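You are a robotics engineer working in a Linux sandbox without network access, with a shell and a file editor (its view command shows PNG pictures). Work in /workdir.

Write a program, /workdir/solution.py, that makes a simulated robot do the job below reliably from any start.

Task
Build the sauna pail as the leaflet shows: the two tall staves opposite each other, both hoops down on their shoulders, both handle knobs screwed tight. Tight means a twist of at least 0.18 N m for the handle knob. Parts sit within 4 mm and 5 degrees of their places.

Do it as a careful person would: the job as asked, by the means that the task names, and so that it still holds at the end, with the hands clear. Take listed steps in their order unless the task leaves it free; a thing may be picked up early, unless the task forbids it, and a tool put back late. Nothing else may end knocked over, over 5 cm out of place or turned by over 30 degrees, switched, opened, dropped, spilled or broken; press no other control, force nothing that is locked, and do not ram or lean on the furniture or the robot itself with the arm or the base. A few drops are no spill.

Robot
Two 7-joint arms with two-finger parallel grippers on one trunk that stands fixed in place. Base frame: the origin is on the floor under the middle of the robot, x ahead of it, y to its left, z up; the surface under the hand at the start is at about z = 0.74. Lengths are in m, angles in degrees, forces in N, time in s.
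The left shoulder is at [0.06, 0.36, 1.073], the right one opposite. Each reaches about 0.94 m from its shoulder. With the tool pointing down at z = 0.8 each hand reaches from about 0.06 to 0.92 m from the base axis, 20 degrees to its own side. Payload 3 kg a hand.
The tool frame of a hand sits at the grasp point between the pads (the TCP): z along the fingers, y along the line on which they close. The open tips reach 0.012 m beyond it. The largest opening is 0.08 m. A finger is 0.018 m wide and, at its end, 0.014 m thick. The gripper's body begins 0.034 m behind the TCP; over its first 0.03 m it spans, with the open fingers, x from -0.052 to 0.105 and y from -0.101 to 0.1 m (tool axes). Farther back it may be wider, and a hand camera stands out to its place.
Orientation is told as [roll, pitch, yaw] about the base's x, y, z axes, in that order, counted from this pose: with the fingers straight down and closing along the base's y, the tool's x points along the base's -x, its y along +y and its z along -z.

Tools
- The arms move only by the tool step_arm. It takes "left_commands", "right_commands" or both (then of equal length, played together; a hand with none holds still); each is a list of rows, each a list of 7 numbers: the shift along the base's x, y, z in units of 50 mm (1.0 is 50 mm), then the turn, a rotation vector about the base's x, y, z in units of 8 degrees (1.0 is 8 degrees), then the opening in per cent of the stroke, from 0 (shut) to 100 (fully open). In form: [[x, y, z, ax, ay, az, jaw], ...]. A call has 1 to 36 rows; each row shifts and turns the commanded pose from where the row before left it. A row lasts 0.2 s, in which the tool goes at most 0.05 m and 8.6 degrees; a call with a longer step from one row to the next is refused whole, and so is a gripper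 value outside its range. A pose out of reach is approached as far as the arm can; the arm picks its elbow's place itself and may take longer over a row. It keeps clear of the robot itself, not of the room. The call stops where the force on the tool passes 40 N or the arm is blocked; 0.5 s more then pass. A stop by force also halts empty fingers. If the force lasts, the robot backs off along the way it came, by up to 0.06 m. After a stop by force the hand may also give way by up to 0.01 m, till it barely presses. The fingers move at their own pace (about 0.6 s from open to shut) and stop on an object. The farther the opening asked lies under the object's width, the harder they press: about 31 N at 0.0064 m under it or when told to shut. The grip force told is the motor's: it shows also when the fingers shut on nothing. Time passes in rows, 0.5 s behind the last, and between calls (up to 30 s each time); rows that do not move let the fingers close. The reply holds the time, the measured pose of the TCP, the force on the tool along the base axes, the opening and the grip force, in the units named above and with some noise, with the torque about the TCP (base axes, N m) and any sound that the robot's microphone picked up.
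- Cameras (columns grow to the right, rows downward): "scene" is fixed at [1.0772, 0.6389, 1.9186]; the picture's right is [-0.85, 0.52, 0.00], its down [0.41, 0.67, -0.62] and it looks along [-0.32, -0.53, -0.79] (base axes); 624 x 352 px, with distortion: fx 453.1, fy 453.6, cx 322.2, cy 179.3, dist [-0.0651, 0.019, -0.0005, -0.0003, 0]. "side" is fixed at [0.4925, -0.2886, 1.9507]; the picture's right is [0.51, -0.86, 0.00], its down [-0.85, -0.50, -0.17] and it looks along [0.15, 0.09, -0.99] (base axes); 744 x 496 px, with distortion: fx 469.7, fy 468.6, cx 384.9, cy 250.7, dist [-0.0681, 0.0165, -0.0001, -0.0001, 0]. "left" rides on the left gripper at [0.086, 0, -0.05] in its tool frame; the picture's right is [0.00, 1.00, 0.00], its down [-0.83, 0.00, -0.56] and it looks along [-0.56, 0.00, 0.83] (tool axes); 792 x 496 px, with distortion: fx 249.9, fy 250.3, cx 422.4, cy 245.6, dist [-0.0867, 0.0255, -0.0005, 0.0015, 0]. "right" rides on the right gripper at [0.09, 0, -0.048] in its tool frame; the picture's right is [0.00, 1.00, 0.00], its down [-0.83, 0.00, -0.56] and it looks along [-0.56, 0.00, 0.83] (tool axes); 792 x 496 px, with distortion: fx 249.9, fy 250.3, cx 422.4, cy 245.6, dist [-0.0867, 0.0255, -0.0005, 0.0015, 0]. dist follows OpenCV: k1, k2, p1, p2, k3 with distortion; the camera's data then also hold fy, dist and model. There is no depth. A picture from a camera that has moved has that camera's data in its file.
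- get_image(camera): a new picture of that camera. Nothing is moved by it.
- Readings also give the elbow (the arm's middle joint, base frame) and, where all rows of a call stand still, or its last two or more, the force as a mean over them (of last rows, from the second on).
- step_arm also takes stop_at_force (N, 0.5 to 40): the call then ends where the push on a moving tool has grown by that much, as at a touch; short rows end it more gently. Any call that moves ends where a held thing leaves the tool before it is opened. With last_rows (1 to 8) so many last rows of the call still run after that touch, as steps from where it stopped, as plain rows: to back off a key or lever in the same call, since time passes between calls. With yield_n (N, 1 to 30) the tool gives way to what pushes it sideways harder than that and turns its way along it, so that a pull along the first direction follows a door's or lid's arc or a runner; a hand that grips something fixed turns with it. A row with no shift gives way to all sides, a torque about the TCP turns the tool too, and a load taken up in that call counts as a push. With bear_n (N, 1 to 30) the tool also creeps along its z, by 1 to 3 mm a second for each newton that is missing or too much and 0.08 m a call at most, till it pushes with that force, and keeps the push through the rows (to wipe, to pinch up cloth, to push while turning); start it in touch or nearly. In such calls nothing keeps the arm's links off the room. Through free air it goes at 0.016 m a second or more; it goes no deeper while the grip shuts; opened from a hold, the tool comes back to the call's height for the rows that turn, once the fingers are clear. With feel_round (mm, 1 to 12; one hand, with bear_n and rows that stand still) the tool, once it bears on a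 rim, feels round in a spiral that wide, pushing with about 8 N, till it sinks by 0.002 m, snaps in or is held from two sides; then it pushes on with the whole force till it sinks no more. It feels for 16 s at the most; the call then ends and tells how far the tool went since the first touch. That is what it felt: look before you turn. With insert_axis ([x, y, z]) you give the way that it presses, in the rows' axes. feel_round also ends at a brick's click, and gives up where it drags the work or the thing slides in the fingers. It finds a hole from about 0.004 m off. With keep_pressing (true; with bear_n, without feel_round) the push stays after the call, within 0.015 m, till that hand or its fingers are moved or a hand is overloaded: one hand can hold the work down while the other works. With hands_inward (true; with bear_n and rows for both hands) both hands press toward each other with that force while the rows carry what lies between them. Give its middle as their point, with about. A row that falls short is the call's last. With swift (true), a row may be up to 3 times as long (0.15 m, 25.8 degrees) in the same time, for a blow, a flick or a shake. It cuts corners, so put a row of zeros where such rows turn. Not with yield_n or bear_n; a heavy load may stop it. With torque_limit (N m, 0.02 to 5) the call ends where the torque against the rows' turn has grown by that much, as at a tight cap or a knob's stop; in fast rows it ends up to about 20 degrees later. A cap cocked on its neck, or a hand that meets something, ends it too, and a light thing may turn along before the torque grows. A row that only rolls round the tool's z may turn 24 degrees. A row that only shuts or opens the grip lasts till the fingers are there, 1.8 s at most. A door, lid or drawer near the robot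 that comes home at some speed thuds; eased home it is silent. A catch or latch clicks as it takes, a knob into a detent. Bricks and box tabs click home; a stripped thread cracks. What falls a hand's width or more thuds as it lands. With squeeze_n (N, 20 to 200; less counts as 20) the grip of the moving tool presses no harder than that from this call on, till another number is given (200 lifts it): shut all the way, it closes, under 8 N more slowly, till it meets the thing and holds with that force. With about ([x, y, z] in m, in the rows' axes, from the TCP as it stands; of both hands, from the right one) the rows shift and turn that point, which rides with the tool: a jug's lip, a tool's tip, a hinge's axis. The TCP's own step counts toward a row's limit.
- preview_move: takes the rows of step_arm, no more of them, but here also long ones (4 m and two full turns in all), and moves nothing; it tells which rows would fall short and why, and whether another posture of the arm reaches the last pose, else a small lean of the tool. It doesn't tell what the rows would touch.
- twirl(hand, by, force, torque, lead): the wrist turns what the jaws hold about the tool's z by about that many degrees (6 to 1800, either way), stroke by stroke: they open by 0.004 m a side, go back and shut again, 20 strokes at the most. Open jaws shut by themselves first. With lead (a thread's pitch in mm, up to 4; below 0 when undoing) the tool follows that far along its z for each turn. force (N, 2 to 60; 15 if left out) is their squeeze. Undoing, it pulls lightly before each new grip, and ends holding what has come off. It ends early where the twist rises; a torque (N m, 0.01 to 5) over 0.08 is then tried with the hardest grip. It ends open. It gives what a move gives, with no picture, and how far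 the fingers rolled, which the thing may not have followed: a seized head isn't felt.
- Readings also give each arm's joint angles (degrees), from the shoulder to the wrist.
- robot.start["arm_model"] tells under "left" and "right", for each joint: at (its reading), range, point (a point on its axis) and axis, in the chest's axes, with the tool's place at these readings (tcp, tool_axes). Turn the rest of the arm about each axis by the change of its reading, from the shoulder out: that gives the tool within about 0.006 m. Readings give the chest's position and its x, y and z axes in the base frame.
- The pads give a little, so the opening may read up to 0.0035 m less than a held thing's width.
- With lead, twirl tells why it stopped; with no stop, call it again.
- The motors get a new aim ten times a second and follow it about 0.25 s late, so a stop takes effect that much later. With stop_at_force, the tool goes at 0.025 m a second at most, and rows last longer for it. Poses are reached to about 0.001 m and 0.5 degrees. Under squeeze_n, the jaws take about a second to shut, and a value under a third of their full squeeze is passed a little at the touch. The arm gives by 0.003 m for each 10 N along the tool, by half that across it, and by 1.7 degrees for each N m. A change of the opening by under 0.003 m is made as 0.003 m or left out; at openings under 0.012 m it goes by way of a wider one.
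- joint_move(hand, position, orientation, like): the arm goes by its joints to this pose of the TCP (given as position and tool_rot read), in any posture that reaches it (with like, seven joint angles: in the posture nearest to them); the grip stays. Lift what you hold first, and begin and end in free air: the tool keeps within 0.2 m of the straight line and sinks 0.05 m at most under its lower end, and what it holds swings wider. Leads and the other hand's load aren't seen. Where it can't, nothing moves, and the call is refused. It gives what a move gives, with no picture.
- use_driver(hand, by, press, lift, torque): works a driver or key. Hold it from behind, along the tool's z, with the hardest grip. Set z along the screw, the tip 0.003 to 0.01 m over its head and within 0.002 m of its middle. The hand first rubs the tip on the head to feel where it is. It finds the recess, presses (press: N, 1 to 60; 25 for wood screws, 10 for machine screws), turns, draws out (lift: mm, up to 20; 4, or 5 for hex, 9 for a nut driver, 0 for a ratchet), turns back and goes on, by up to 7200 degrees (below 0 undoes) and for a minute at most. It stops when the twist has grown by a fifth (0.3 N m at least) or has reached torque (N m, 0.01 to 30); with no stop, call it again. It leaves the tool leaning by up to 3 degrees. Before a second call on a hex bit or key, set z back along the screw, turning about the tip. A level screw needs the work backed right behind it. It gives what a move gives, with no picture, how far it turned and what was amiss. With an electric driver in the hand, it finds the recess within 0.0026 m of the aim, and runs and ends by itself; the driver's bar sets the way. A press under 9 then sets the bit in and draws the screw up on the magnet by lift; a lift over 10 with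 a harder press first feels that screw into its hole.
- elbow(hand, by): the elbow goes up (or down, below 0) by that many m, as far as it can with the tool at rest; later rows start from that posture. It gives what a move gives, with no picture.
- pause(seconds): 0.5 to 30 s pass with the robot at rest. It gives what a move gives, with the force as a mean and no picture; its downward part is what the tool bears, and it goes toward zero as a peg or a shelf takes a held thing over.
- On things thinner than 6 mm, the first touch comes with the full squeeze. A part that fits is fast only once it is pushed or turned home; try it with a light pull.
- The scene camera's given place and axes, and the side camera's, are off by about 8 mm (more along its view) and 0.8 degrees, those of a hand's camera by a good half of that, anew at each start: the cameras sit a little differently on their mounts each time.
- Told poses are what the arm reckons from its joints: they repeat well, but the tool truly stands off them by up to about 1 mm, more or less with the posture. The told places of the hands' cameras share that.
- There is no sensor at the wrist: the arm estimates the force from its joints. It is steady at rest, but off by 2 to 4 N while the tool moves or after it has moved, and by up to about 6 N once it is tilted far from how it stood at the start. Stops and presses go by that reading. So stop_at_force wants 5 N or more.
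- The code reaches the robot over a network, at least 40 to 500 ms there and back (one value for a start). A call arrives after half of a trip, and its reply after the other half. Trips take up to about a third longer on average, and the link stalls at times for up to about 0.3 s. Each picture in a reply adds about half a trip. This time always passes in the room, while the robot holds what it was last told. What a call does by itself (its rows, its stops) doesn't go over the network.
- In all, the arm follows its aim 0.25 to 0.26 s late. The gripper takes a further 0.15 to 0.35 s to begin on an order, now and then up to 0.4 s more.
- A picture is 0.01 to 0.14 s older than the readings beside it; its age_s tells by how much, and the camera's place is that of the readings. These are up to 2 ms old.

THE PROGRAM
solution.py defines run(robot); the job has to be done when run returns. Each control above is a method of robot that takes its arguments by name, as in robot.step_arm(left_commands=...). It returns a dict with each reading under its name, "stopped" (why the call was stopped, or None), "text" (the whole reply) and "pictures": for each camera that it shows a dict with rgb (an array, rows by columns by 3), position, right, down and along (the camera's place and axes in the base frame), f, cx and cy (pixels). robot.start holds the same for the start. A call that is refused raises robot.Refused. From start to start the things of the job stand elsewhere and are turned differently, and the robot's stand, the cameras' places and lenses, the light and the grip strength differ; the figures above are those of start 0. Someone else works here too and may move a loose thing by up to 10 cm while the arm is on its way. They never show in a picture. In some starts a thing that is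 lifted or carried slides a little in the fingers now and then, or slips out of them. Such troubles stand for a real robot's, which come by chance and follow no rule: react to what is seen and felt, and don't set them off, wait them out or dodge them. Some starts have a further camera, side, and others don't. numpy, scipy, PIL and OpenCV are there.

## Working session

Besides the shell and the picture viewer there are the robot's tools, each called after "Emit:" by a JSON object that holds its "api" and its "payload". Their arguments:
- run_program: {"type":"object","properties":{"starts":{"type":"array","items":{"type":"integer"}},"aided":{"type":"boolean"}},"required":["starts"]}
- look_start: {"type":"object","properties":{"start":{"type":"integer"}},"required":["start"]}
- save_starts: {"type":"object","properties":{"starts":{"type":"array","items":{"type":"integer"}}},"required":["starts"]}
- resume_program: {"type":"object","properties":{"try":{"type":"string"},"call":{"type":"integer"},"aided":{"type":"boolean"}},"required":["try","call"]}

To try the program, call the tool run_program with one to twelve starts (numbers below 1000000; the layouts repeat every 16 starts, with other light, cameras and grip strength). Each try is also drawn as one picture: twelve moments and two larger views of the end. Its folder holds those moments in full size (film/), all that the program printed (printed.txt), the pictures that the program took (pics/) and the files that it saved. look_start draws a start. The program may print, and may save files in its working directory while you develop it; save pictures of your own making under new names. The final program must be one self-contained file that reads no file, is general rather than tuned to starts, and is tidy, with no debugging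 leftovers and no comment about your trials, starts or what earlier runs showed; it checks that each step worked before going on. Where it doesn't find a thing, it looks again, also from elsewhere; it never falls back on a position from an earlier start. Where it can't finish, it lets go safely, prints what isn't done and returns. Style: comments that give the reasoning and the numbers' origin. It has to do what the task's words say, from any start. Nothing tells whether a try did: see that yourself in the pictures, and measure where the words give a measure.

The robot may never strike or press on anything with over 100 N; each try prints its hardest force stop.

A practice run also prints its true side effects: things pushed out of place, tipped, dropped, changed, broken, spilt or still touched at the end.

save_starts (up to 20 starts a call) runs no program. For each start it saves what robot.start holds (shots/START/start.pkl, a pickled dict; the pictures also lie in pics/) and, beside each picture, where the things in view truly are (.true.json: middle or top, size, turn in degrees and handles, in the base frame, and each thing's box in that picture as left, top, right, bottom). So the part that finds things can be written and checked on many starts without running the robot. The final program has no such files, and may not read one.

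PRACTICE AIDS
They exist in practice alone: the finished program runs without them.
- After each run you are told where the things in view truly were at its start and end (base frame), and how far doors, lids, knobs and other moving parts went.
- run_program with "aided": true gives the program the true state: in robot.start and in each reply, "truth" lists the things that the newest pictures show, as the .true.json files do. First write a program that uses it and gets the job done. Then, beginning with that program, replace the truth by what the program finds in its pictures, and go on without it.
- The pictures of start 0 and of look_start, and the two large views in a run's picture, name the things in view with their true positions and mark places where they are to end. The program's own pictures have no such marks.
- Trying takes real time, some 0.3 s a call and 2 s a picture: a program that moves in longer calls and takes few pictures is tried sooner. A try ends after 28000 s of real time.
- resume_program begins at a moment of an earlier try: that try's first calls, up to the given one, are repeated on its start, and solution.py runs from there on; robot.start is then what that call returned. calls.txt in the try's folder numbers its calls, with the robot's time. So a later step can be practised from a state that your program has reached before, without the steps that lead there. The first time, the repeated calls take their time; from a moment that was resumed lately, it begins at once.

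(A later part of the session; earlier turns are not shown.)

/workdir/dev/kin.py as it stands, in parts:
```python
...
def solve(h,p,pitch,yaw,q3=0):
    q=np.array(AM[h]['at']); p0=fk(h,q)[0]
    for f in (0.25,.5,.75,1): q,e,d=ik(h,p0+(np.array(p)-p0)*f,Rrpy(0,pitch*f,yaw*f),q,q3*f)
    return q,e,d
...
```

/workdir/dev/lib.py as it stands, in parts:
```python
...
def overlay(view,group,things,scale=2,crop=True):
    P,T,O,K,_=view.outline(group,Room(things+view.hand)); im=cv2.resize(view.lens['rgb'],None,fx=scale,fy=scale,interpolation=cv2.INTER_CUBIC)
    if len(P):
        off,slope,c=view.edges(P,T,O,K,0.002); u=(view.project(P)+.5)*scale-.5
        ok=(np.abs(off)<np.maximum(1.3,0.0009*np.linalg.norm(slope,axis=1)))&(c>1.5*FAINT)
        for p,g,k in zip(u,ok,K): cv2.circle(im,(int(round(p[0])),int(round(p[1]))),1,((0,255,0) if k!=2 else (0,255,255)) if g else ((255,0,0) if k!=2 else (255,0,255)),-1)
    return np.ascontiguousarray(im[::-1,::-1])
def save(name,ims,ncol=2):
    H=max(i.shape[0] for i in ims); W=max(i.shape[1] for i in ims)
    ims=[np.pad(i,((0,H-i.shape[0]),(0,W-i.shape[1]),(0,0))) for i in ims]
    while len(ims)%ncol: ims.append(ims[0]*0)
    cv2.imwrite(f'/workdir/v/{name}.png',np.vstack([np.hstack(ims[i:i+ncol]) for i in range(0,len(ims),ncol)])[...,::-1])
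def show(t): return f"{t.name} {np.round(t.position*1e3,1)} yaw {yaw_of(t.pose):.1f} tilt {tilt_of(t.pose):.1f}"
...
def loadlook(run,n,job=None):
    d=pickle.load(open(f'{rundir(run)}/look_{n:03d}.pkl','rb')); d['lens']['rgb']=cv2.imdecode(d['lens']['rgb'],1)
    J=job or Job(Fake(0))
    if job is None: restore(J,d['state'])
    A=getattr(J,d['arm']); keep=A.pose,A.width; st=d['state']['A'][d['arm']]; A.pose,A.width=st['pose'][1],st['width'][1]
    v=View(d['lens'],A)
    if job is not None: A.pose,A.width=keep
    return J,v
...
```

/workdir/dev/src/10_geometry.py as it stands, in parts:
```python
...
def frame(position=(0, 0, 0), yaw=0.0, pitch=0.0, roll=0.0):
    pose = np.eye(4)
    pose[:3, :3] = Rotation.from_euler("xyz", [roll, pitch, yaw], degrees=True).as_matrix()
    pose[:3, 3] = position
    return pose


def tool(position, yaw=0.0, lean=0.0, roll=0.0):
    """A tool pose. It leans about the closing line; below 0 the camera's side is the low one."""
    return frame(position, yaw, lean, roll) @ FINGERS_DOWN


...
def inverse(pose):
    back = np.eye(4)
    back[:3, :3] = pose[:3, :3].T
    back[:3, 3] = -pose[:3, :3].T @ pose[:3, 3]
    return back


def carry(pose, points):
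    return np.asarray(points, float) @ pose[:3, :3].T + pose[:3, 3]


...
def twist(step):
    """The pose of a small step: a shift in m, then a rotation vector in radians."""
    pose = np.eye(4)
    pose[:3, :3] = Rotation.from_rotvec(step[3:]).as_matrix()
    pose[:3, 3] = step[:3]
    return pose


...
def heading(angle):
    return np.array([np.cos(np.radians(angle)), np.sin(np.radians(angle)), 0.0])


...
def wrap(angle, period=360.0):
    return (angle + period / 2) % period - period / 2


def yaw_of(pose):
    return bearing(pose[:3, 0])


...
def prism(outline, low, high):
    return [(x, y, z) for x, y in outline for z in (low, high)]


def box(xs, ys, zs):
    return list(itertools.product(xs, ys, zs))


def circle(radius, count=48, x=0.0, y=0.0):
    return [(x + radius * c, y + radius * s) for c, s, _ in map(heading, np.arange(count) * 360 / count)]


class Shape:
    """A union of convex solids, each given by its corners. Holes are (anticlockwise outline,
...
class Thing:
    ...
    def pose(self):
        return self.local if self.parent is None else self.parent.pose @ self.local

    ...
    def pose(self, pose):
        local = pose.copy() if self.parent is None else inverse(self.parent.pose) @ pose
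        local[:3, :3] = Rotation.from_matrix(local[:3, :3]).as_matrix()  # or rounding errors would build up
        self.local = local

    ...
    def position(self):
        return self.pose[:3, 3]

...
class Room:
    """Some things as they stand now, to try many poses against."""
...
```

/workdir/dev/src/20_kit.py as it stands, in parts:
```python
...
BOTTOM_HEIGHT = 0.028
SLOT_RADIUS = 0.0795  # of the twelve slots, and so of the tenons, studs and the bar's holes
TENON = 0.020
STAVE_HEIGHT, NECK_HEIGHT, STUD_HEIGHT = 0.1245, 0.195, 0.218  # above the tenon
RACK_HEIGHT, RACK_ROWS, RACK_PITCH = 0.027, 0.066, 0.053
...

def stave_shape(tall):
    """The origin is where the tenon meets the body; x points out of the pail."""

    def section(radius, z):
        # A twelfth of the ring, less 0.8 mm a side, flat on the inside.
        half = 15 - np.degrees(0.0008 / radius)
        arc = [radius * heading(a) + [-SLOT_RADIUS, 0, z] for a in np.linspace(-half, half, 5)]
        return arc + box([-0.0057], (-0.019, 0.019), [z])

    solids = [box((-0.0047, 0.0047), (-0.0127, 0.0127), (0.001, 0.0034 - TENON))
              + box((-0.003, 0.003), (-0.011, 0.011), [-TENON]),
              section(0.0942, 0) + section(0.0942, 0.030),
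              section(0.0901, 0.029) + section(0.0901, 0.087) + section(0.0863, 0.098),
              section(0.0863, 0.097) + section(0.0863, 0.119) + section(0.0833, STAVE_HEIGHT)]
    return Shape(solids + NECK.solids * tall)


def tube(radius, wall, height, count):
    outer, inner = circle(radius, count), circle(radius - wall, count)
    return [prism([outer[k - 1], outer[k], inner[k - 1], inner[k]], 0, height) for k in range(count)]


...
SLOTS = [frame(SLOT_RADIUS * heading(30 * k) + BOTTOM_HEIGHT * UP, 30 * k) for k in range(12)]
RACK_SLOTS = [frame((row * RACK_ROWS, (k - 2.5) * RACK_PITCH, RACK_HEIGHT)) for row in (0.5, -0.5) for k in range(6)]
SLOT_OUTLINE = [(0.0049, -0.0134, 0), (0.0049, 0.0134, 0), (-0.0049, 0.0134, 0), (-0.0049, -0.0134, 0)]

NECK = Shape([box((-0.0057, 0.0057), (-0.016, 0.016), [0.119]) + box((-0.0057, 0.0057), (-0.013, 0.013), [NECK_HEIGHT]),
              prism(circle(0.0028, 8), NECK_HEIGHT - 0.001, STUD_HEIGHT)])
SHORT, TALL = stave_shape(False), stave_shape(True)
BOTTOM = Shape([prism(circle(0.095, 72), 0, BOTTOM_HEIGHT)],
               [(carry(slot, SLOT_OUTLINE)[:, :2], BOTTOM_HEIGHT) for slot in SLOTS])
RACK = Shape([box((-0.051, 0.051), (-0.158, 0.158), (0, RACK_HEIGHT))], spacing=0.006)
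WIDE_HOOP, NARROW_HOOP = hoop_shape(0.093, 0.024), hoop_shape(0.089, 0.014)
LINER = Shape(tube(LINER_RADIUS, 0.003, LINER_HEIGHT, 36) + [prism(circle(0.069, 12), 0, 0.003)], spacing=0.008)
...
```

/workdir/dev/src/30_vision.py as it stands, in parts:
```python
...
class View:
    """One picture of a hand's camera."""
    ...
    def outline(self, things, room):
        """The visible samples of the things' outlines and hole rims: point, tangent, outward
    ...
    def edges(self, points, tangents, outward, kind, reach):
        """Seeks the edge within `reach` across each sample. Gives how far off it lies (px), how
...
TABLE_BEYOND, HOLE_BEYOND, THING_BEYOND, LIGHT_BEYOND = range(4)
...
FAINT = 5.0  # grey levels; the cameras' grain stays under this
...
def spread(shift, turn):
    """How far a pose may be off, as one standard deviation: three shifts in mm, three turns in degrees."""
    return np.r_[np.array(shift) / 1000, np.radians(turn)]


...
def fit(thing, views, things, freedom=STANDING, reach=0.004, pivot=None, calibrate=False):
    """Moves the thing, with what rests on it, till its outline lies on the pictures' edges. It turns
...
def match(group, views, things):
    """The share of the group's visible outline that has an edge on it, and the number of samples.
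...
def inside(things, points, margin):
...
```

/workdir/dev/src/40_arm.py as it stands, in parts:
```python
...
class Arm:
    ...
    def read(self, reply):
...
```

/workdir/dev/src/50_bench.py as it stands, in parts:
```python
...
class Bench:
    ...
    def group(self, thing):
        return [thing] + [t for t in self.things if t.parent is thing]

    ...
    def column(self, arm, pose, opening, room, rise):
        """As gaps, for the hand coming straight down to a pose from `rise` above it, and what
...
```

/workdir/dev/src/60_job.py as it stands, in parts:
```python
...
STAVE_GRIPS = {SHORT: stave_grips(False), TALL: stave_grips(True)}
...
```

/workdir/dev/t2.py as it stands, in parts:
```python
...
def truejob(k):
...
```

View /workdir/v/a.png

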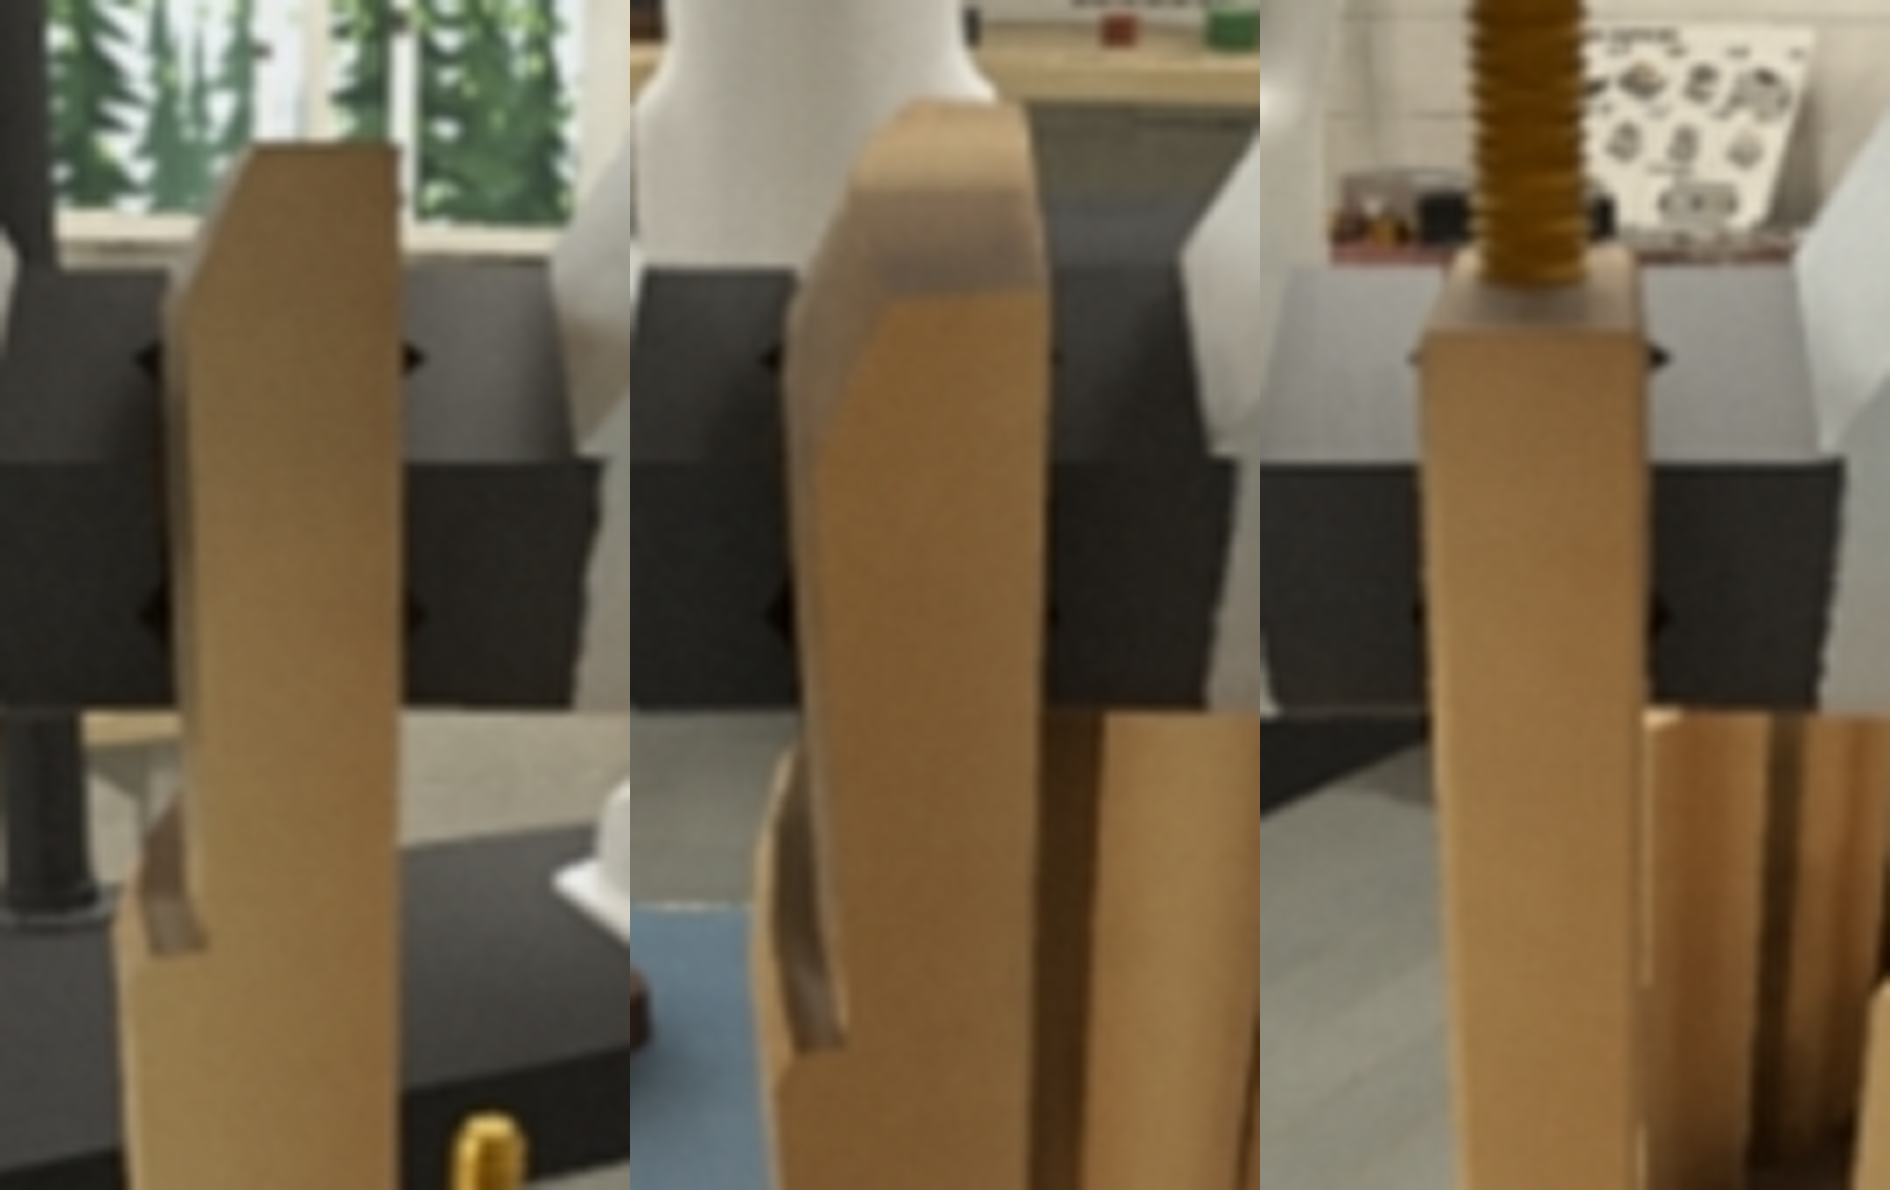

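```bash
cd /workdir && cat > dev/pfit.py <<'E'
# generic parametric shape fit with the production View. 
from scipy.spatial import cKDTree
def pfit(build,par,sig,obs,nuis,reaches=(0.003,0.002,0.002,0.0015,0.001,0.001,0.001)):
    """build(par)->dict name->Shape ; obs: list of (view,things,[(thing,shapename,nuiskey)]); nuis: key->sigma(6) (pivot = thing origin)"""
    names=list(par); x=np.array([par[n] for n in names],float); x0=x.copy(); S=np.array([sig[n] for n in names])
    keys=list(nuis); N=len(x)+6*len(keys); scale=np.r_[S,np.concatenate([nuis[k] for k in keys])]; tot=np.zeros(N)
    base={id(t):t.pose.copy() for _,_,L in obs for t,_,_ in L}
    for reach in reaches:
        x=x0+tot[:len(x)]*S; sh=build(dict(zip(names,x))); D={k:[] for k in sh}
        for i in range(len(x)):
            y=x.copy(); y[i]+=1e-6; s2=build(dict(zip(names,y)))
            for k in sh:
                d,j=cKDTree(np.c_[s2[k].points,1e-3*np.abs(s2[k].one+s2[k].two)]).query(np.c_[sh[k].points,1e-3*np.abs(sh[k].one+sh[k].two)]); dd=(s2[k].points[j]-sh[k].points)/1e-6; dd[d>1e-4]=0; D[k].append(dd)
        R=[];O=[];W=[]
        for view,things,L in obs:
            for t,k,nk in L:
                i=len(x)+6*keys.index(nk); t.shape=sh[k]; t.pose=base[id(t)]@twist((tot*scale)[i:i+6])
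            room=Room(things+view.hand)
            for t,k,nk in L:
                P,T,Ou,K,_=view.outline([t],room)
                if not len(P): continue
                off,slope,c=view.edges(P,T,Ou,K,reach); loc=carry(inverse(t.pose),P); j=cKDTree(sh[k].points).query(loc)[1]; sl=slope@t.pose[:3,:3]
                row=np.zeros((len(P),N)); row[:,:len(x)]=np.einsum('pnk,nk->np',np.array(D[k])[:,j],sl); i=len(x)+6*keys.index(nk); row[:,i:i+6]=np.c_[sl,np.cross(loc,sl)]
                R.append(row*scale);O.append(off);W.append(np.clip(c/FAINT-1,0,1)*np.where(K==THING_BEYOND,.4,1)*.3)
        R,O,W=np.vstack(R),np.concatenate(O),np.concatenate(W); st=np.zeros(N)
        for _ in range(15):
            w=R.T*(W/((max(.5,reach*400))**2+(O-R@st)**2)); st=np.linalg.solve(w@R+np.eye(N),w@O-tot)
        tot+=st
    C=np.linalg.inv(w@R+np.eye(N)); x=x0+tot[:len(x)]*S
    print('median',np.median(abs(O[W>0.1])).round(3),len(O))
    print({n:f'{v*1e3:.2f}±{np.sqrt(C[i,i])*S[i]*1e3:.2f}' for i,(n,v) in enumerate(zip(names,x))})
    return dict(zip(names,x)),{k:(tot*scale)[len(x)+6*i:len(x)+6*i+6] for i,k in enumerate(keys)}
E
cat > /tmp/a.py <<'E'
exec(open('dev/lib.py').read()); exec(open('dev/pfit.py').read())
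def build(p):
    def section(radius,z):
        half=15-np.degrees(p['gap']/radius)
        return [radius*heading(a)+[-SLOT_RADIUS,0,z] for a in np.linspace(-half,half,5)]+box([p['xi']],(-p['wi'],p['wi']),[z])
    solids=[box((-p['tx'],p['tx']),(-p['ty'],p['ty']),(0.001,0.0034-TENON))+box((-0.003,0.003),(-0.011,0.011),[-TENON]),
      section(p['r0'],0)+section(p['r0'],p['z1']-p['c1'])+section(p['r0']-p['c1x'],p['z1']),
      section(p['r1'],0.028)+section(p['r1'],p['z2']-p['c2'])+section(p['r1']-p['c2x'],p['z2']),
      section(p['r2'],0.085)+section(p['r2'],p['h']-p['c3'])+section(p['r2']-p['c3x'],p['h'])]
    neck=[box((p['n0'],p['n1']),(-p['nw0'],p['nw0']),[0.119])+box((p['n0'],p['n1']),(-p['nw1'],p['nw1']),[p['nh']]),prism(circle(p['sr'],8,p['sx']),p['nh']-0.001,p['sh'])]
    return dict(s=Shape(solids),t=Shape(solids+neck))
par=dict(gap=.8,xi=-5.7,wi=19,tx=4.7,ty=12.7,r0=94.2,z1=30,c1=1.5,c1x=1,r1=90.1,z2=92,c2=1.5,c2x=1,r2=86.3,h=124.5,c3=5.5,c3x=3,n0=-5.7,n1=5.2,nw0=16,nw1=13,nh=195,sr=2.9,sx=0,sh=218)
par={k:v/1000 for k,v in par.items()}; sig={k:0.0015 for k in par}
for k in ('c1','c1x','c2','c2x','gap','tx','ty'): sig[k]=.0005
obs=[];nuis={}
held={25:0,27:0,37:1,39:1,49:2,51:2,60:3,62:3}
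G={0:STAVE_GRIPS[TALL][0],1:STAVE_GRIPS[TALL][2],2:STAVE_GRIPS[SHORT][3],3:STAVE_GRIPS[SHORT][1]}
for n in (11,13,15,18,20,25,27,32,37,39,45,49,51,56,60,62):
    J,v=loadlook(8,n); L=[]
    for t in (J.pail,J.rack): t.pose=frame((*t.position[:2],0.7403),yaw_of(t.pose))
    if n in held: J.right.held.local=inverse(G[held[n]].pose)
    fit(J.pail,[v],J.things)
    if n not in held: fit(J.rack,[v],J.things)
    for i,s in enumerate(J.staves):
        k='t' if s.shape is TALL else 's'
        if s.parent is J.right: key=('held',held[n]); nuis[key]=spread((.7,1,1),(1,.5,.7))
        elif s.parent is J.pail: key=('pail',i,n); nuis[key]=spread((.4,.4,.3),(1,1,1))
        elif n in (20,32,45,56) and k=='t': key=('rack',i,n); nuis[key]=spread((.7,.7,.4),(1,1,1))
        else: continue
        L.append((s,k,key))
    if L: obs.append((v,J.things,L))
p,nu=pfit(build,par,sig,obs,nuis)
for k,x in nu.items(): print(k,np.round(x[:3]*1e3,1),np.round(np.degrees(x[3:]),1))
ims=[overlay(v,[t for t,_,_ in L],th,2)[100:900,450:1050] for v,th,L in obs if any(k[0]=='held' for _,_,k in L)]
save('a',ims,4)
E
python /tmp/a.py
```

```text
Traceback (most recent call last):
  File "/tmp/a.py", line 22, in <module>
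    fit(J.pail,[v],J.things)
    ~~~^^^^^^^^^^^^^^^^^^^^^
  File "solution", line 456, in fit
  File "solution", line 354, in outline
ValueError: need at least one array to concatenate
```

View /workdir/v/a.png

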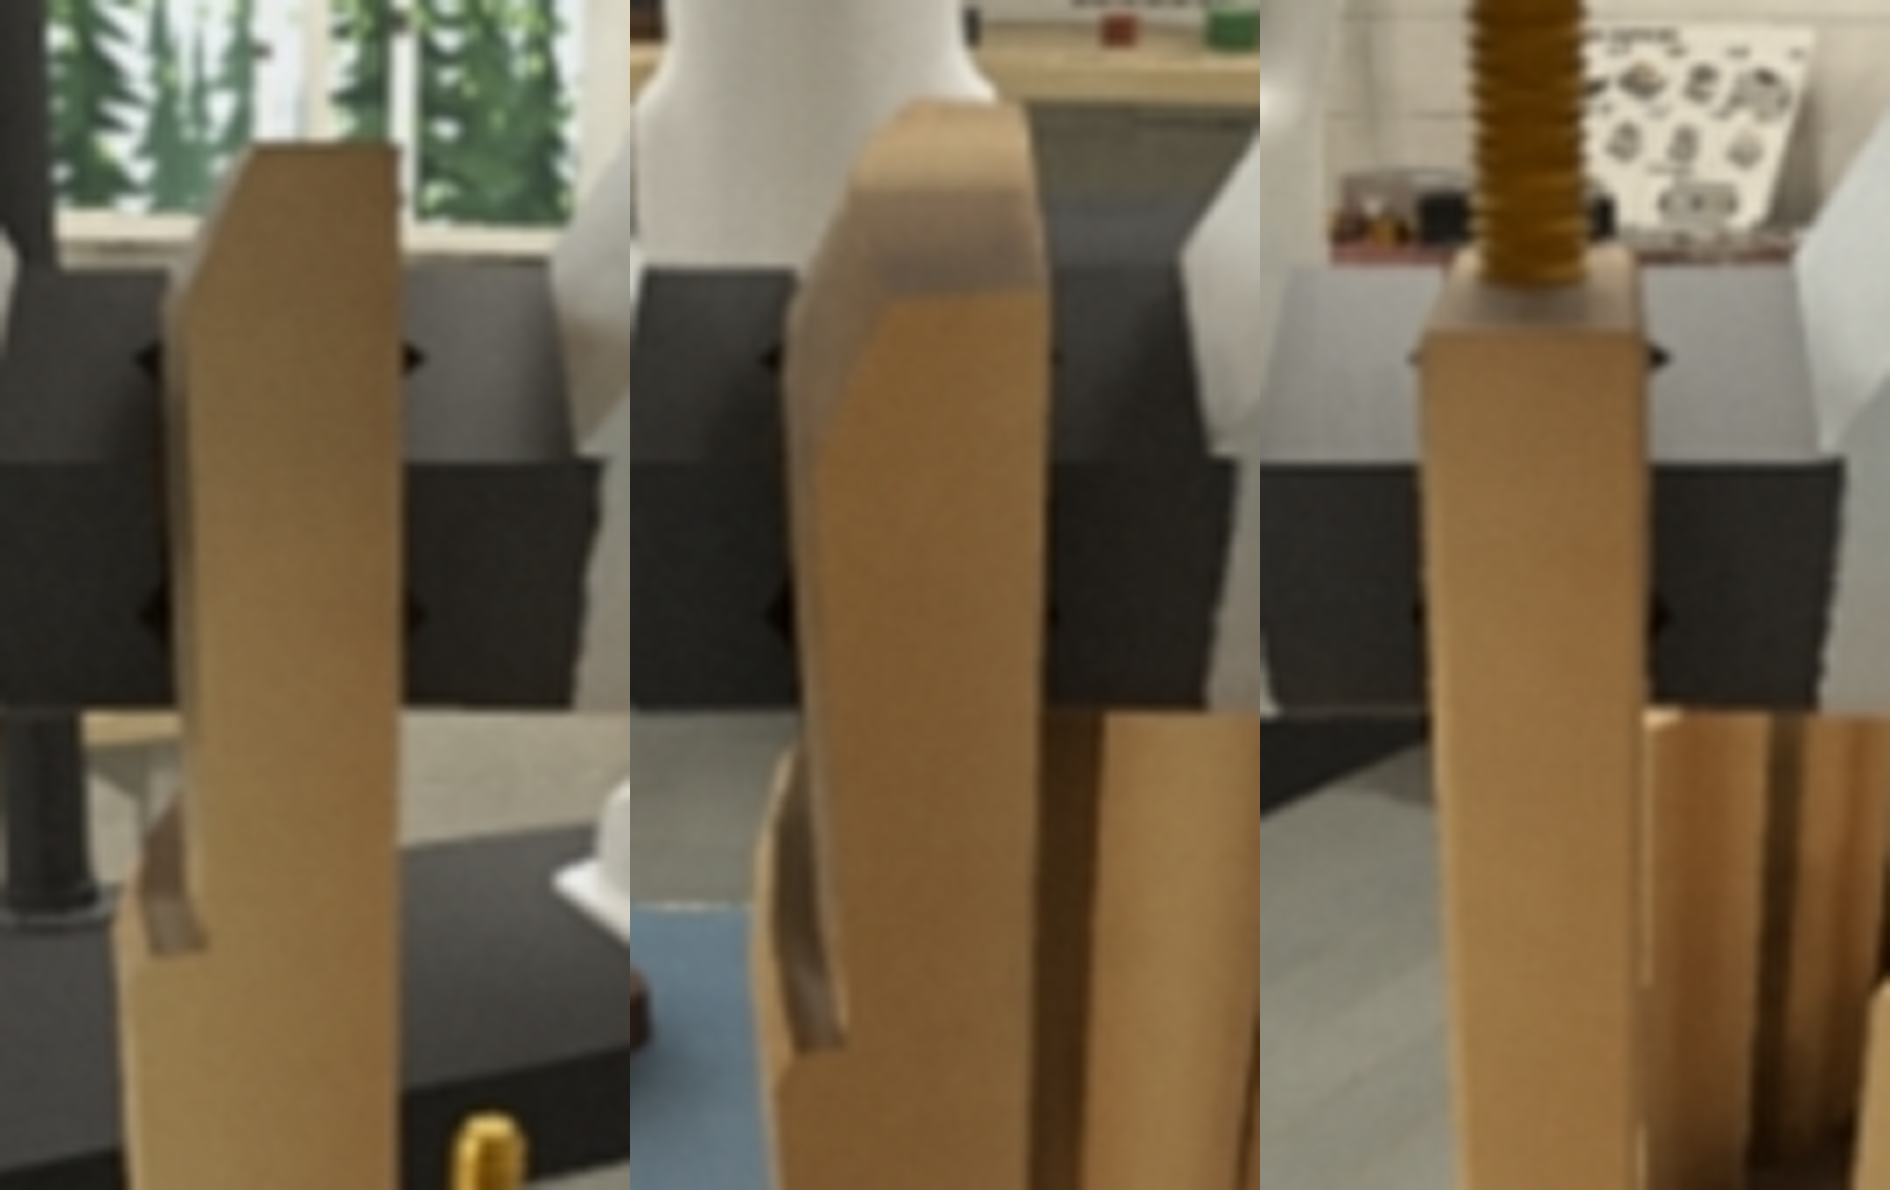

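```bash
cd /workdir && sed -i 's/for n in (11,13,15,18,20,/for n in (20,/' /tmp/a.py && python /tmp/a.py
```

```text
median 0.239 1977
{'gap': '0.56±0.16', 'xi': '-5.39±0.15', 'wi': '19.55±0.16', 'tx': '4.61±0.32', 'ty': '12.76±0.44', 'r0': '94.49±0.16', 'z1': '31.52±0.76', 'c1': '1.34±0.48', 'c1x': '1.00±0.50', 'r1': '90.17±0.16', 'z2': '90.75±0.51', 'c2': '1.66±0.42', 'c2x': '1.02±0.41', 'r2': '86.16±0.18', 'h': '125.29±0.35', 'c3': '6.11±0.62', 'c3x': '3.20±0.21', 'n0': '-5.35±0.17', 'n1': '4.65±0.18', 'nw0': '16.64±0.12', 'nw1': '12.63±0.12', 'nh': '195.04±0.23', 'sr': '2.65±0.04', 'sx': '0.15±0.20', 'sh': '217.89±0.24'}
('rack', 6, 20) [-0.2  0.1 -0.1] [-0.5  0.   0.2]
('rack', 7, 20) [-0.5  0.   0.1] [-0.1  0.1 -0.6]
('held', 0) [1.6 0.4 0.6] [ 0.1  0.1 -0.8]
('rack', 6, 32) [-0.4  0.1 -0.2] [-0.3  0.  -0. ]
('pail', 7, 32) [0. 0. 0.] [0. 0. 0.]
('held', 1) [1.5 0.3 0.5] [-0.3  0.1 -0.9]
('pail', 7, 37) [ 0.1 -0.2  0. ] [ 0.1 -0.2 -0.4]
('pail', 7, 39) [ 0.1 -0.1  0.1] [ 0.  -0.1 -0.3]
('pail', 6, 45) [0. 0. 0.] [0. 0. 0.]
('pail', 7, 45) [0. 0. 0.] [0. 0. 0.]
('pail', 6, 49) [-0.  -0.   0.1] [0.1 0.  0.7]
('pail', 7, 49) [-0.3 -0.1 -0. ] [-0.7 -0.2  0.4]
('held', 2) [ 0.4 -0.9 -0.5] [ 1.8  0.3 -1.3]
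('pail', 6, 51) [-0.1  0.1 -0. ] [0.  0.1 0.2]
('pail', 7, 51) [-0.1 -0.  -0. ] [ 0.2 -0.2  0. ]
('pail', 6, 56) [0. 0. 0.] [0. 0. 0.]
('pail', 7, 56) [0. 0. 0.] [0. 0. 0.]
('pail', 10, 56) [0. 0. 0.] [0. 0. 0.]
('pail', 6, 60) [-0.2 -0.  -0. ] [0.1 0.  0.9]
('pail', 7, 60) [ 0.  0. -0.] [-0.2 -0.5  0.1]
('held', 3) [ 0.7 -0.4 -0.3] [ 0.3  0.2 -0.3]
('pail', 10, 60) [-0.   0.1 -0. ] [-0.6 -0.3 -0.2]
('pail', 6, 62) [-0.3  0.  -0. ] [ 0.2 -0.1  0.6]
('pail', 7, 62) [-0. -0. -0.] [ 0.1 -0.2 -0. ]
('pail', 10, 62) [0. 0. 0.] [0. 0. 0.]
```

View /workdir/v/a.png

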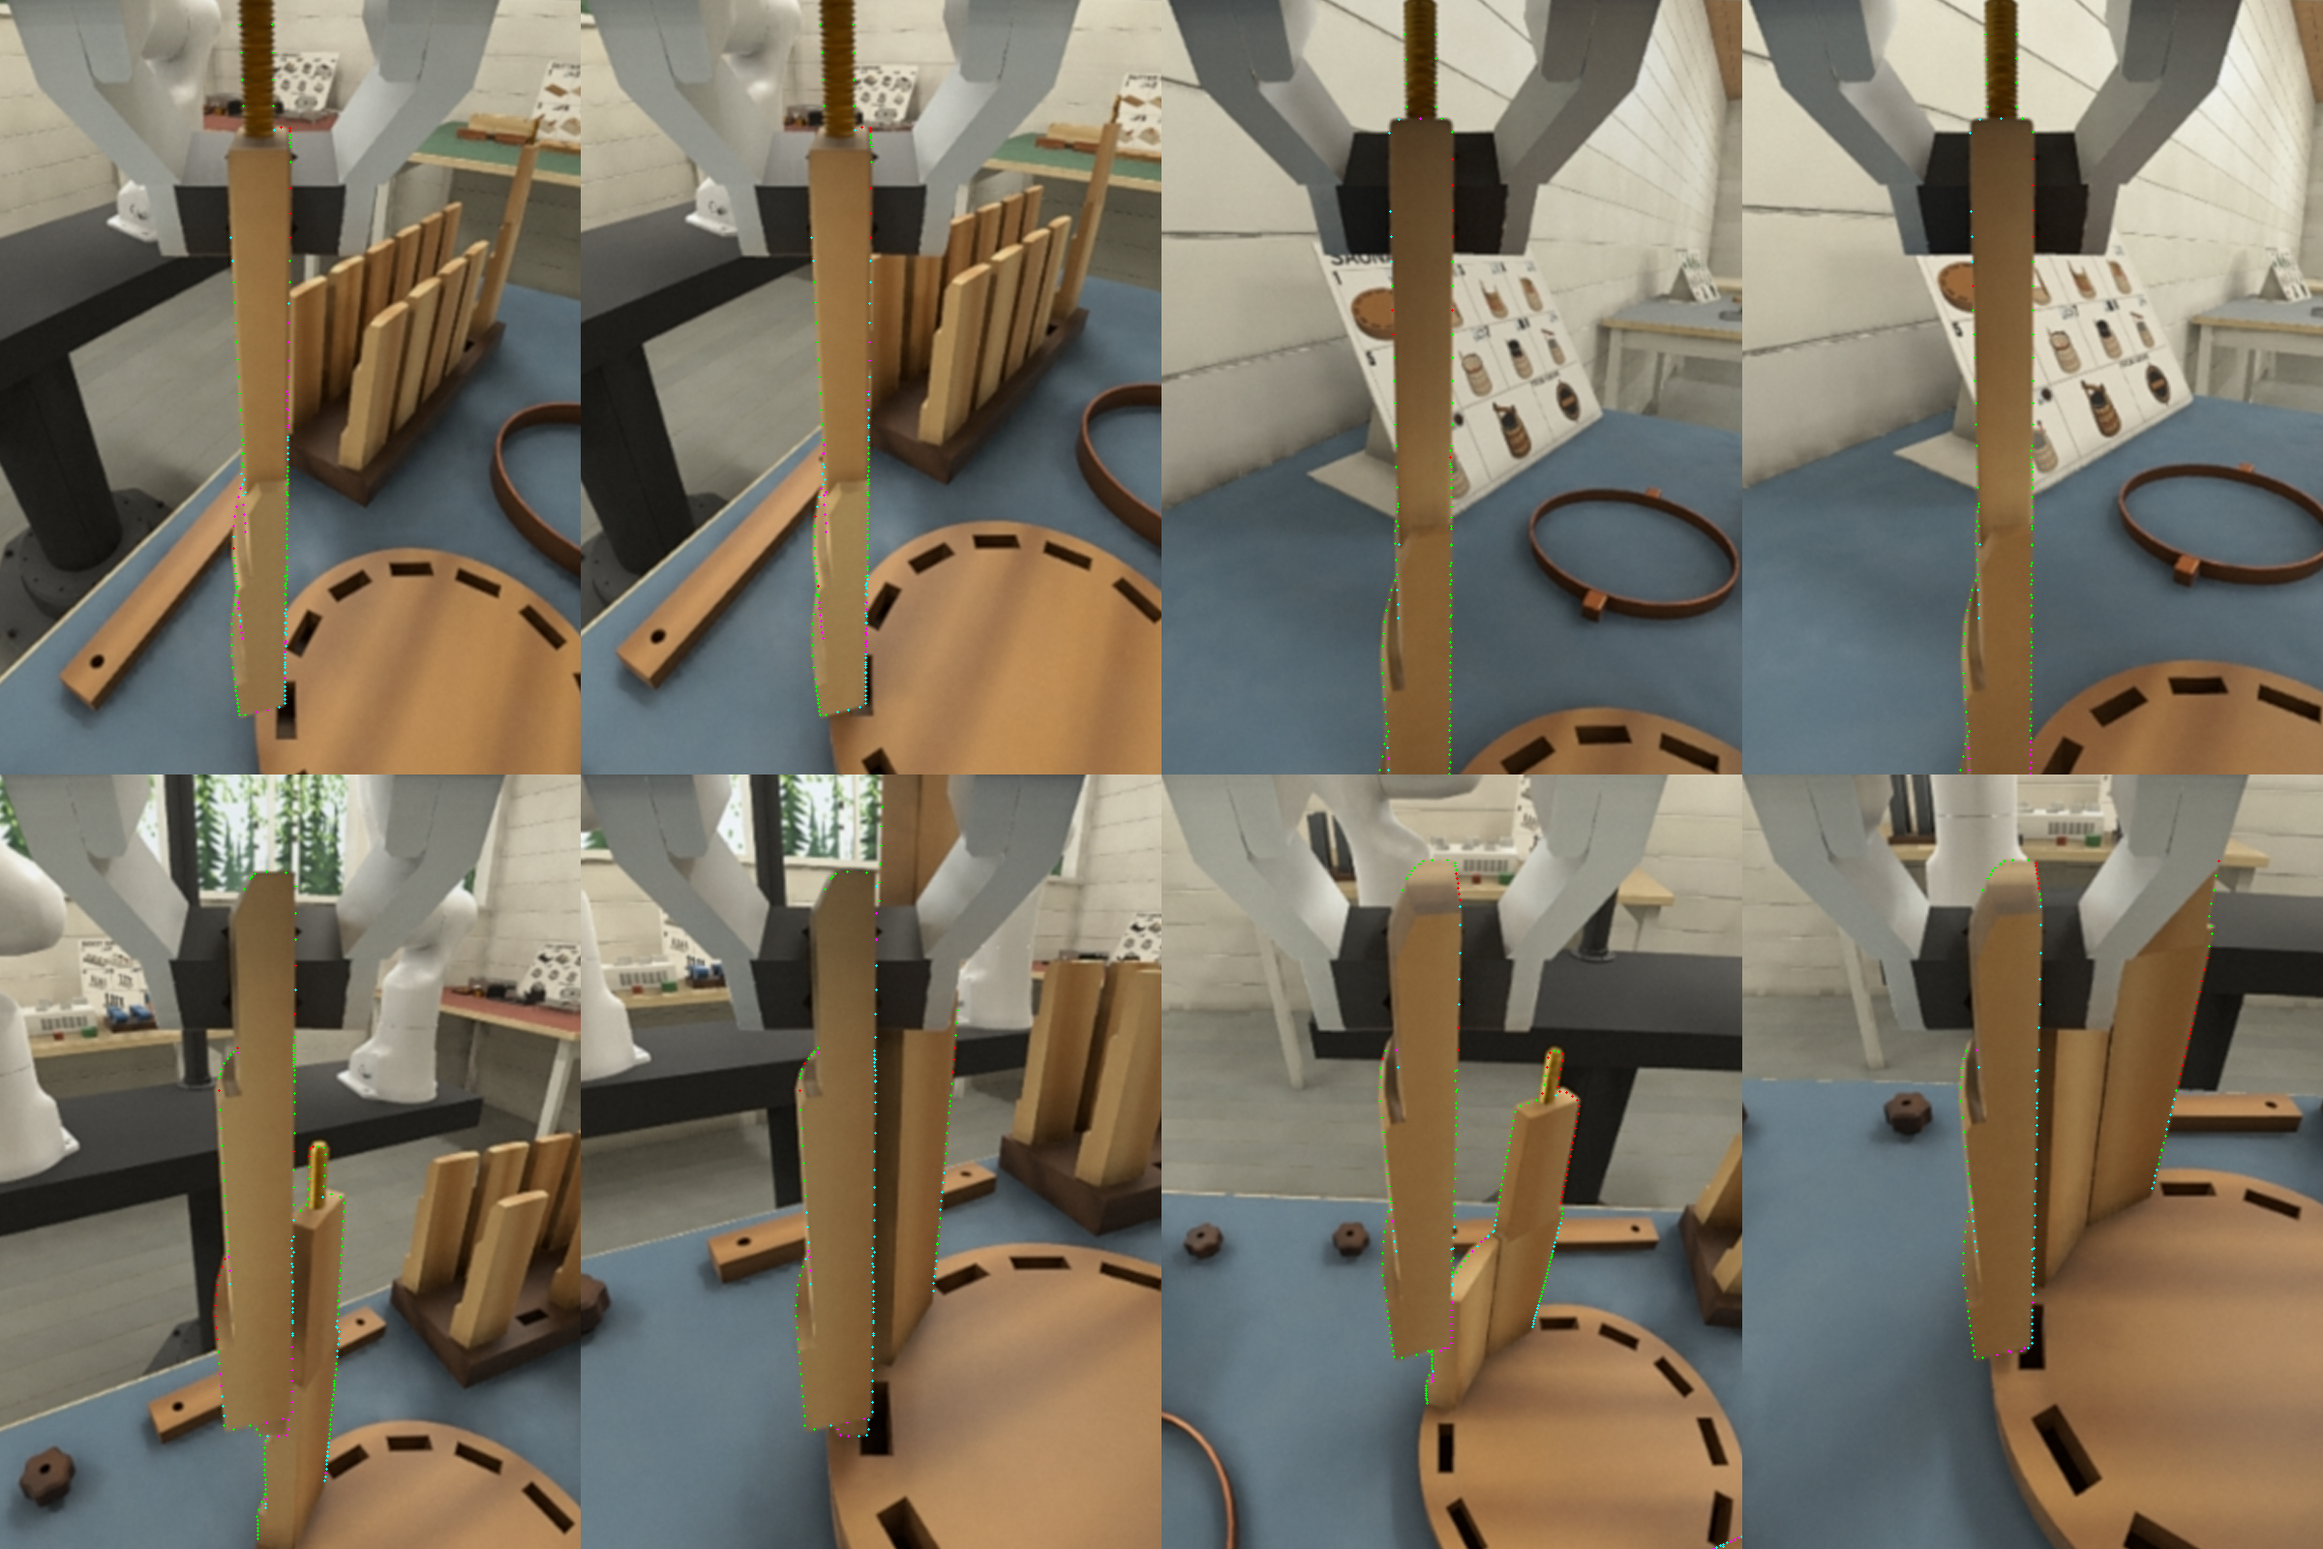

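```bash
cd /workdir && python - <<'E'
p='dev/src/20_kit.py'; s=open(p).read()
a=s.index('def stave_shape'); b=s.index('def tube')
s=s[:a]+'''def stave_shape(tall):
    """The origin is where the tenon meets the body; x points out of the pail."""

    def section(radius, z):
        # A twelfth of the ring, less 0.6 mm a side, flat on the inside.
        half = 15 - np.degrees(0.0006 / radius)
        arc = [radius * heading(a) + [-SLOT_RADIUS, 0, z] for a in np.linspace(-half, half, 5)]
        return arc + box([-0.0054], (-0.0194, 0.0194), [z])

    def step(radius, low, high, chamfer):
        return section(radius, low) + section(radius, high - 1.8 * chamfer) + section(radius - chamfer, high)

    tenon = box((-0.0046, 0.0046), (-0.0127, 0.0127), (0.001, 0.0034 - TENON)) + box((-0.003, 0.003), (-0.011, 0.011), [-TENON])
    body = [step(0.0945, 0, SHOULDERS[0], 0.001), step(0.0902, 0.028, SHOULDERS[1], 0.001), step(0.0862, 0.088, STAVE_HEIGHT, 0.0032)]
    return Shape([tenon] + body + NECK.solids * tall)


'''+s[b:]
s=s.replace("STAVE_HEIGHT, NECK_HEIGHT, STUD_HEIGHT = 0.1245, 0.195, 0.218  # above the tenon","SHOULDERS, STAVE_HEIGHT, NECK_HEIGHT, STUD_HEIGHT = (0.0305, 0.0905), 0.125, 0.195, 0.218  # above the tenon")
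s=s.replace("box((-0.0057, 0.0057), (-0.016, 0.016), [0.119]) + box((-0.0057, 0.0057), (-0.013, 0.013), [NECK_HEIGHT])","box((-0.0054, 0.0046), (-0.0166, 0.0166), [0.119]) + box((-0.0054, 0.0046), (-0.0126, 0.0126), [NECK_HEIGHT])").replace("circle(0.0028, 8), NECK","circle(0.0027, 8), NECK")
open(p,'w').write(s)
E
cat > /tmp/a.py <<'E'
__name__='x'; exec(open('dev/t2.py').read())
for k in range(16):
    J=truejob(k); J.things=[t for t in J.things if t not in J.staves]
    out=[]
    for thing,arm,R,z,leans in ((J.wide,J.left,0.108,0.017,(35,42,50,58)),(J.wide,J.right,0.108,0.017,(35,42,50,58)),(J.narrow,J.right,0.0995,0.0135,(0,15,30,45))):
        o=[]
        for side in (0,180):
            for lean in leans:
                # camera toward the centre: tool x (= -x at yaw 0) points inward -> yaw = ear azimuth
                g=frame(yaw=side)@tool((R,0,z),0,lean)
                gaps,cost=J.column(arm,thing.pose@g,0.04,J.room([thing]),0.05)
                if gaps is not None: o.append(f'{wrap(yaw_of(thing.pose)+side):.0f}/{lean}:{cost:.1f}({gaps.min()*1e3:.0f})')
        out.append(f'{thing.name[:4]} {arm.name[0]} '+' '.join(o))
    print(k,np.round(J.wide.position[:2],2),round(yaw_of(J.wide.pose)),' | '.join(out))
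E
python /tmp/a.py
```

```text
0 [0.8  0.06] -88 wide l 92/35:0.0(2) 92/42:0.0(2) 92/50:0.0(3) 92/58:0.0(-3) | wide r -88/35:0.9(-3) -88/42:1.0(-12) -88/50:1.0(-13) -88/58:1.5(-13) | narr r -91/0:0.7(2) 89/0:0.0(2) 89/15:0.0(0) 89/30:0.4(-1) 89/45:1.1(-1)
1 [0.87 0.1 ] -55 wide l 125/35:0.0(2) 125/42:0.0(2) 125/50:0.3(3) 125/58:0.9(-3) | wide r  | narr r -90/0:0.2(2) -90/15:1.0(0) 90/0:0.0(2) 90/15:0.0(0) 90/30:0.0(-1) 90/45:0.5(-5)
2 [0.81 0.05] -88 wide l 92/35:0.0(2) 92/42:0.0(2) 92/50:0.0(3) 92/58:0.0(-3) | wide r -88/35:1.0(-3) -88/42:1.0(-7) -88/50:1.1(-11) -88/58:3.5(-13) | narr r -85/0:1.1(2) 95/0:0.0(2) 95/15:0.0(0) 95/30:0.0(-1) 95/45:0.1(-8)
3 [0.86 0.07] -58 wide l 122/35:0.0(2) 122/42:0.0(2) 122/50:0.1(3) 122/58:0.9(-3) | wide r  | narr r -91/0:0.0(2) -91/15:0.6(0) 89/0:0.0(2) 89/15:0.0(0) 89/30:0.1(-1) 89/45:0.9(-13)
4 [0.81 0.09] -95 wide l 85/35:0.5(2) 85/42:0.7(2) 85/50:0.9(3) 85/58:3.3(-3) | wide r -95/35:0.4(2) -95/42:0.3(2) -95/50:0.3(-2) -95/58:0.4(-13) | narr r -91/0:0.9(2) 89/0:0.0(2) 89/15:0.1(0) 89/30:0.6(-1)
5 [0.85 0.04] -92 wide l  | wide r  | narr r -89/0:0.8(2) 91/0:0.0(2) 91/15:0.0(0) 91/30:0.0(-1) 91/45:0.6(-13)
6 [0.9  0.09] -84 wide l  | wide r  | narr r -90/0:0.4(2) 90/0:0.0(2) 90/15:0.0(0) 90/30:0.0(-1) 90/45:0.4(-1)
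7 [0.85 0.08] -106 wide l  | wide r -106/35:0.8(2) -106/42:0.6(-2) -106/50:0.6(-11) -106/58:0.6(-13) | narr r -100/0:0.0(2) -100/15:0.1(0) -100/30:0.7(-1) 80/0:0.2(2) 80/15:0.8(0)
8 [0.85 0.07] -52 wide l 128/35:0.0(2) 128/42:0.1(2) 128/50:0.9(3) 128/58:2.3(-3) | wide r  | narr r -90/0:0.2(2) -90/15:1.0(0) 90/0:0.0(2) 90/15:0.0(0) 90/30:0.0(-1) 90/45:0.5(-13)
9 [0.8  0.06] -70 wide l 110/35:0.0(2) 110/42:0.0(2) 110/50:0.1(-0) 110/58:0.3(-4) | wide r  | narr r -86/0:1.1(2) 94/0:0.0(2) 94/15:0.0(0) 94/30:0.0(-1) 94/45:0.0(-1)
10 [0.85 0.08] -97 wide l  | wide r  | narr r -90/0:0.3(2) -90/15:1.0(0) 90/0:0.0(2) 90/15:0.0(0) 90/30:0.0(-1) 90/45:0.6(-13)
11 [0.83 0.08] -67 wide l 113/35:0.0(2) 113/42:0.0(2) 113/50:0.0(3) 113/58:0.3(-3) | wide r  | narr r -90/0:0.2(2) -90/15:1.0(0) 90/0:0.0(2) 90/15:0.0(0) 90/30:0.0(-1) 90/45:0.5(-1)
12 [0.82 0.13] -88 wide l 92/35:0.0(2) 92/42:0.0(2) 92/50:0.1(3) 92/58:0.3(-3) | wide r  | narr r -92/0:0.7(2) 88/0:0.0(2) 88/15:0.0(0) 88/30:0.0(-1) 88/45:0.7(-1)
13 [0.89 0.09] -115 wide l  | wide r -115/42:1.1(2) -115/50:1.0(-1) -115/58:1.3(-13) | narr r 88/0:0.1(2) 88/15:0.3(0) 88/30:0.7(-1)
14 [0.89 0.08] -93 wide l  | wide r  | narr r 97/0:0.0(2) 97/15:0.0(0) 97/30:0.0(-1) 97/45:0.1(-7)
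15 [0.86 0.06] -122 wide l  | wide r -122/35:0.0(2) -122/42:0.0(2) -122/50:0.3(3) -122/58:1.3(-7) | narr r -90/0:0.2(2) -90/15:1.0(0) 90/0:0.0(2) 90/15:0.0(0) 90/30:0.0(-1) 90/45:0.5(-11)
```

```bash
cd /workdir && python - <<'E'
p='dev/src/20_kit.py'; s=open(p).read()
s=s.replace('''BOTTOM = Shape([prism(circle(0.095, 72), 0, BOTTOM_HEIGHT)],
               [(carry(slot, SLOT_OUTLINE)[:, :2], BOTTOM_HEIGHT) for slot in SLOTS])
RACK = Shape([box((-0.051, 0.051), (-0.158, 0.158), (0, RACK_HEIGHT))], spacing=0.006)''','''BOTTOM = Shape([prism(circle(0.095, 72), 0, BOTTOM_HEIGHT)],
               [(carry(slot, SLOT_OUTLINE)[:, :2], BOTTOM_HEIGHT) for slot in SLOTS])
RACK = Shape([box((-0.051, 0.051), (-0.158, 0.158), (0, RACK_HEIGHT))],
             [(carry(slot, SLOT_OUTLINE)[:, :2], RACK_HEIGHT) for slot in RACK_SLOTS], spacing=0.006)''')
open(p,'w').write(s)
E
cat > /tmp/a.py <<'E'
exec(open('dev/lib.py').read()); exec(open('dev/pfit.py').read())
def build(p):
    SL=[frame((row*p['rows']+p['x0'],(k-2.5)*p['pitch'],RACK_HEIGHT)) for row in (.5,-.5) for k in range(6)]
    O=[(p['sx'],-p['sy'],0),(p['sx'],p['sy'],0),(-p['sx'],p['sy'],0),(-p['sx'],-p['sy'],0)]
    return dict(r=Shape([box((-p['x'],p['x']),(-p['y'],p['y']),(0,p['h']))],[(carry(s,O)[:,:2],p['h']) for s in SL],spacing=.006))
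par=dict(rows=66,x0=0,pitch=53,sx=4.9,sy=13.4,x=51,y=158,h=27); par={k:v/1000 for k,v in par.items()}; sig={k:0.001 for k in par}
obs=[];nuis={};ims=[]
for n in (20,25,27,32,45,49,51,56,60):
    J,v=loadlook(8,n)
    for t in (J.pail,J.rack): t.pose=frame((*t.position[:2],0.7403),yaw_of(t.pose))
    fit(J.rack,[v],J.things); print(n,match(J.group(J.rack),[v],J.things),show(J.rack))
    if n in (20,32,45,56): ims.append(overlay(v,J.group(J.rack),J.things,1.5))
    nuis[n]=spread((.5,.5,.3),(.1,.1,.2)); obs.append((v,J.things,[(J.rack,'r',n)]))
save('a',ims)
pfit(build,par,sig,obs,nuis)
E
python /tmp/a.py
```

```text
20 (np.float64(0.8828740157480315), np.float64(254.0)) rack [607.3 103.  740.3] yaw 174.6 tilt 0.1
25 (np.float64(0.6029684601113172), np.float64(404.25)) rack [607.5 102.4 740.3] yaw 174.5 tilt 0.1
27 (np.float64(0.6617548559946417), np.float64(373.25)) rack [607.6 102.1 740. ] yaw 174.4 tilt 0.1
32 (np.float64(0.9197651663405088), np.float64(127.75)) rack [607.7 103.1 740.3] yaw 174.7 tilt 0.0
45 (np.float64(0.732902033271719), np.float64(270.5)) rack [607.4 102.5 740.8] yaw 174.6 tilt 0.1
49 (np.float64(0.7553763440860215), np.float64(372.0)) rack [607.5 103.  740.3] yaw 174.5 tilt 0.0
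51 (np.float64(0.8433566433566434), np.float64(357.5)) rack [606.6 103.9 739.9] yaw 174.4 tilt 0.1
56 (np.float64(0.855249745158002), np.float64(245.25)) rack [607.2 102.8 741. ] yaw 174.5 tilt 0.1
60 (np.float64(0.8008962868117798), np.float64(390.5)) rack [607.1 103.1 740.6] yaw 174.6 tilt 0.0
median 0.165 707
{'rows': '65.95±0.90', 'x0': '0.11±0.51', 'pitch': '52.93±0.24', 'sx': '5.27±0.19', 'sy': '13.76±0.36', 'x': '51.36±0.18', 'y': '158.85±0.26', 'h': '27.28±0.26'}
```

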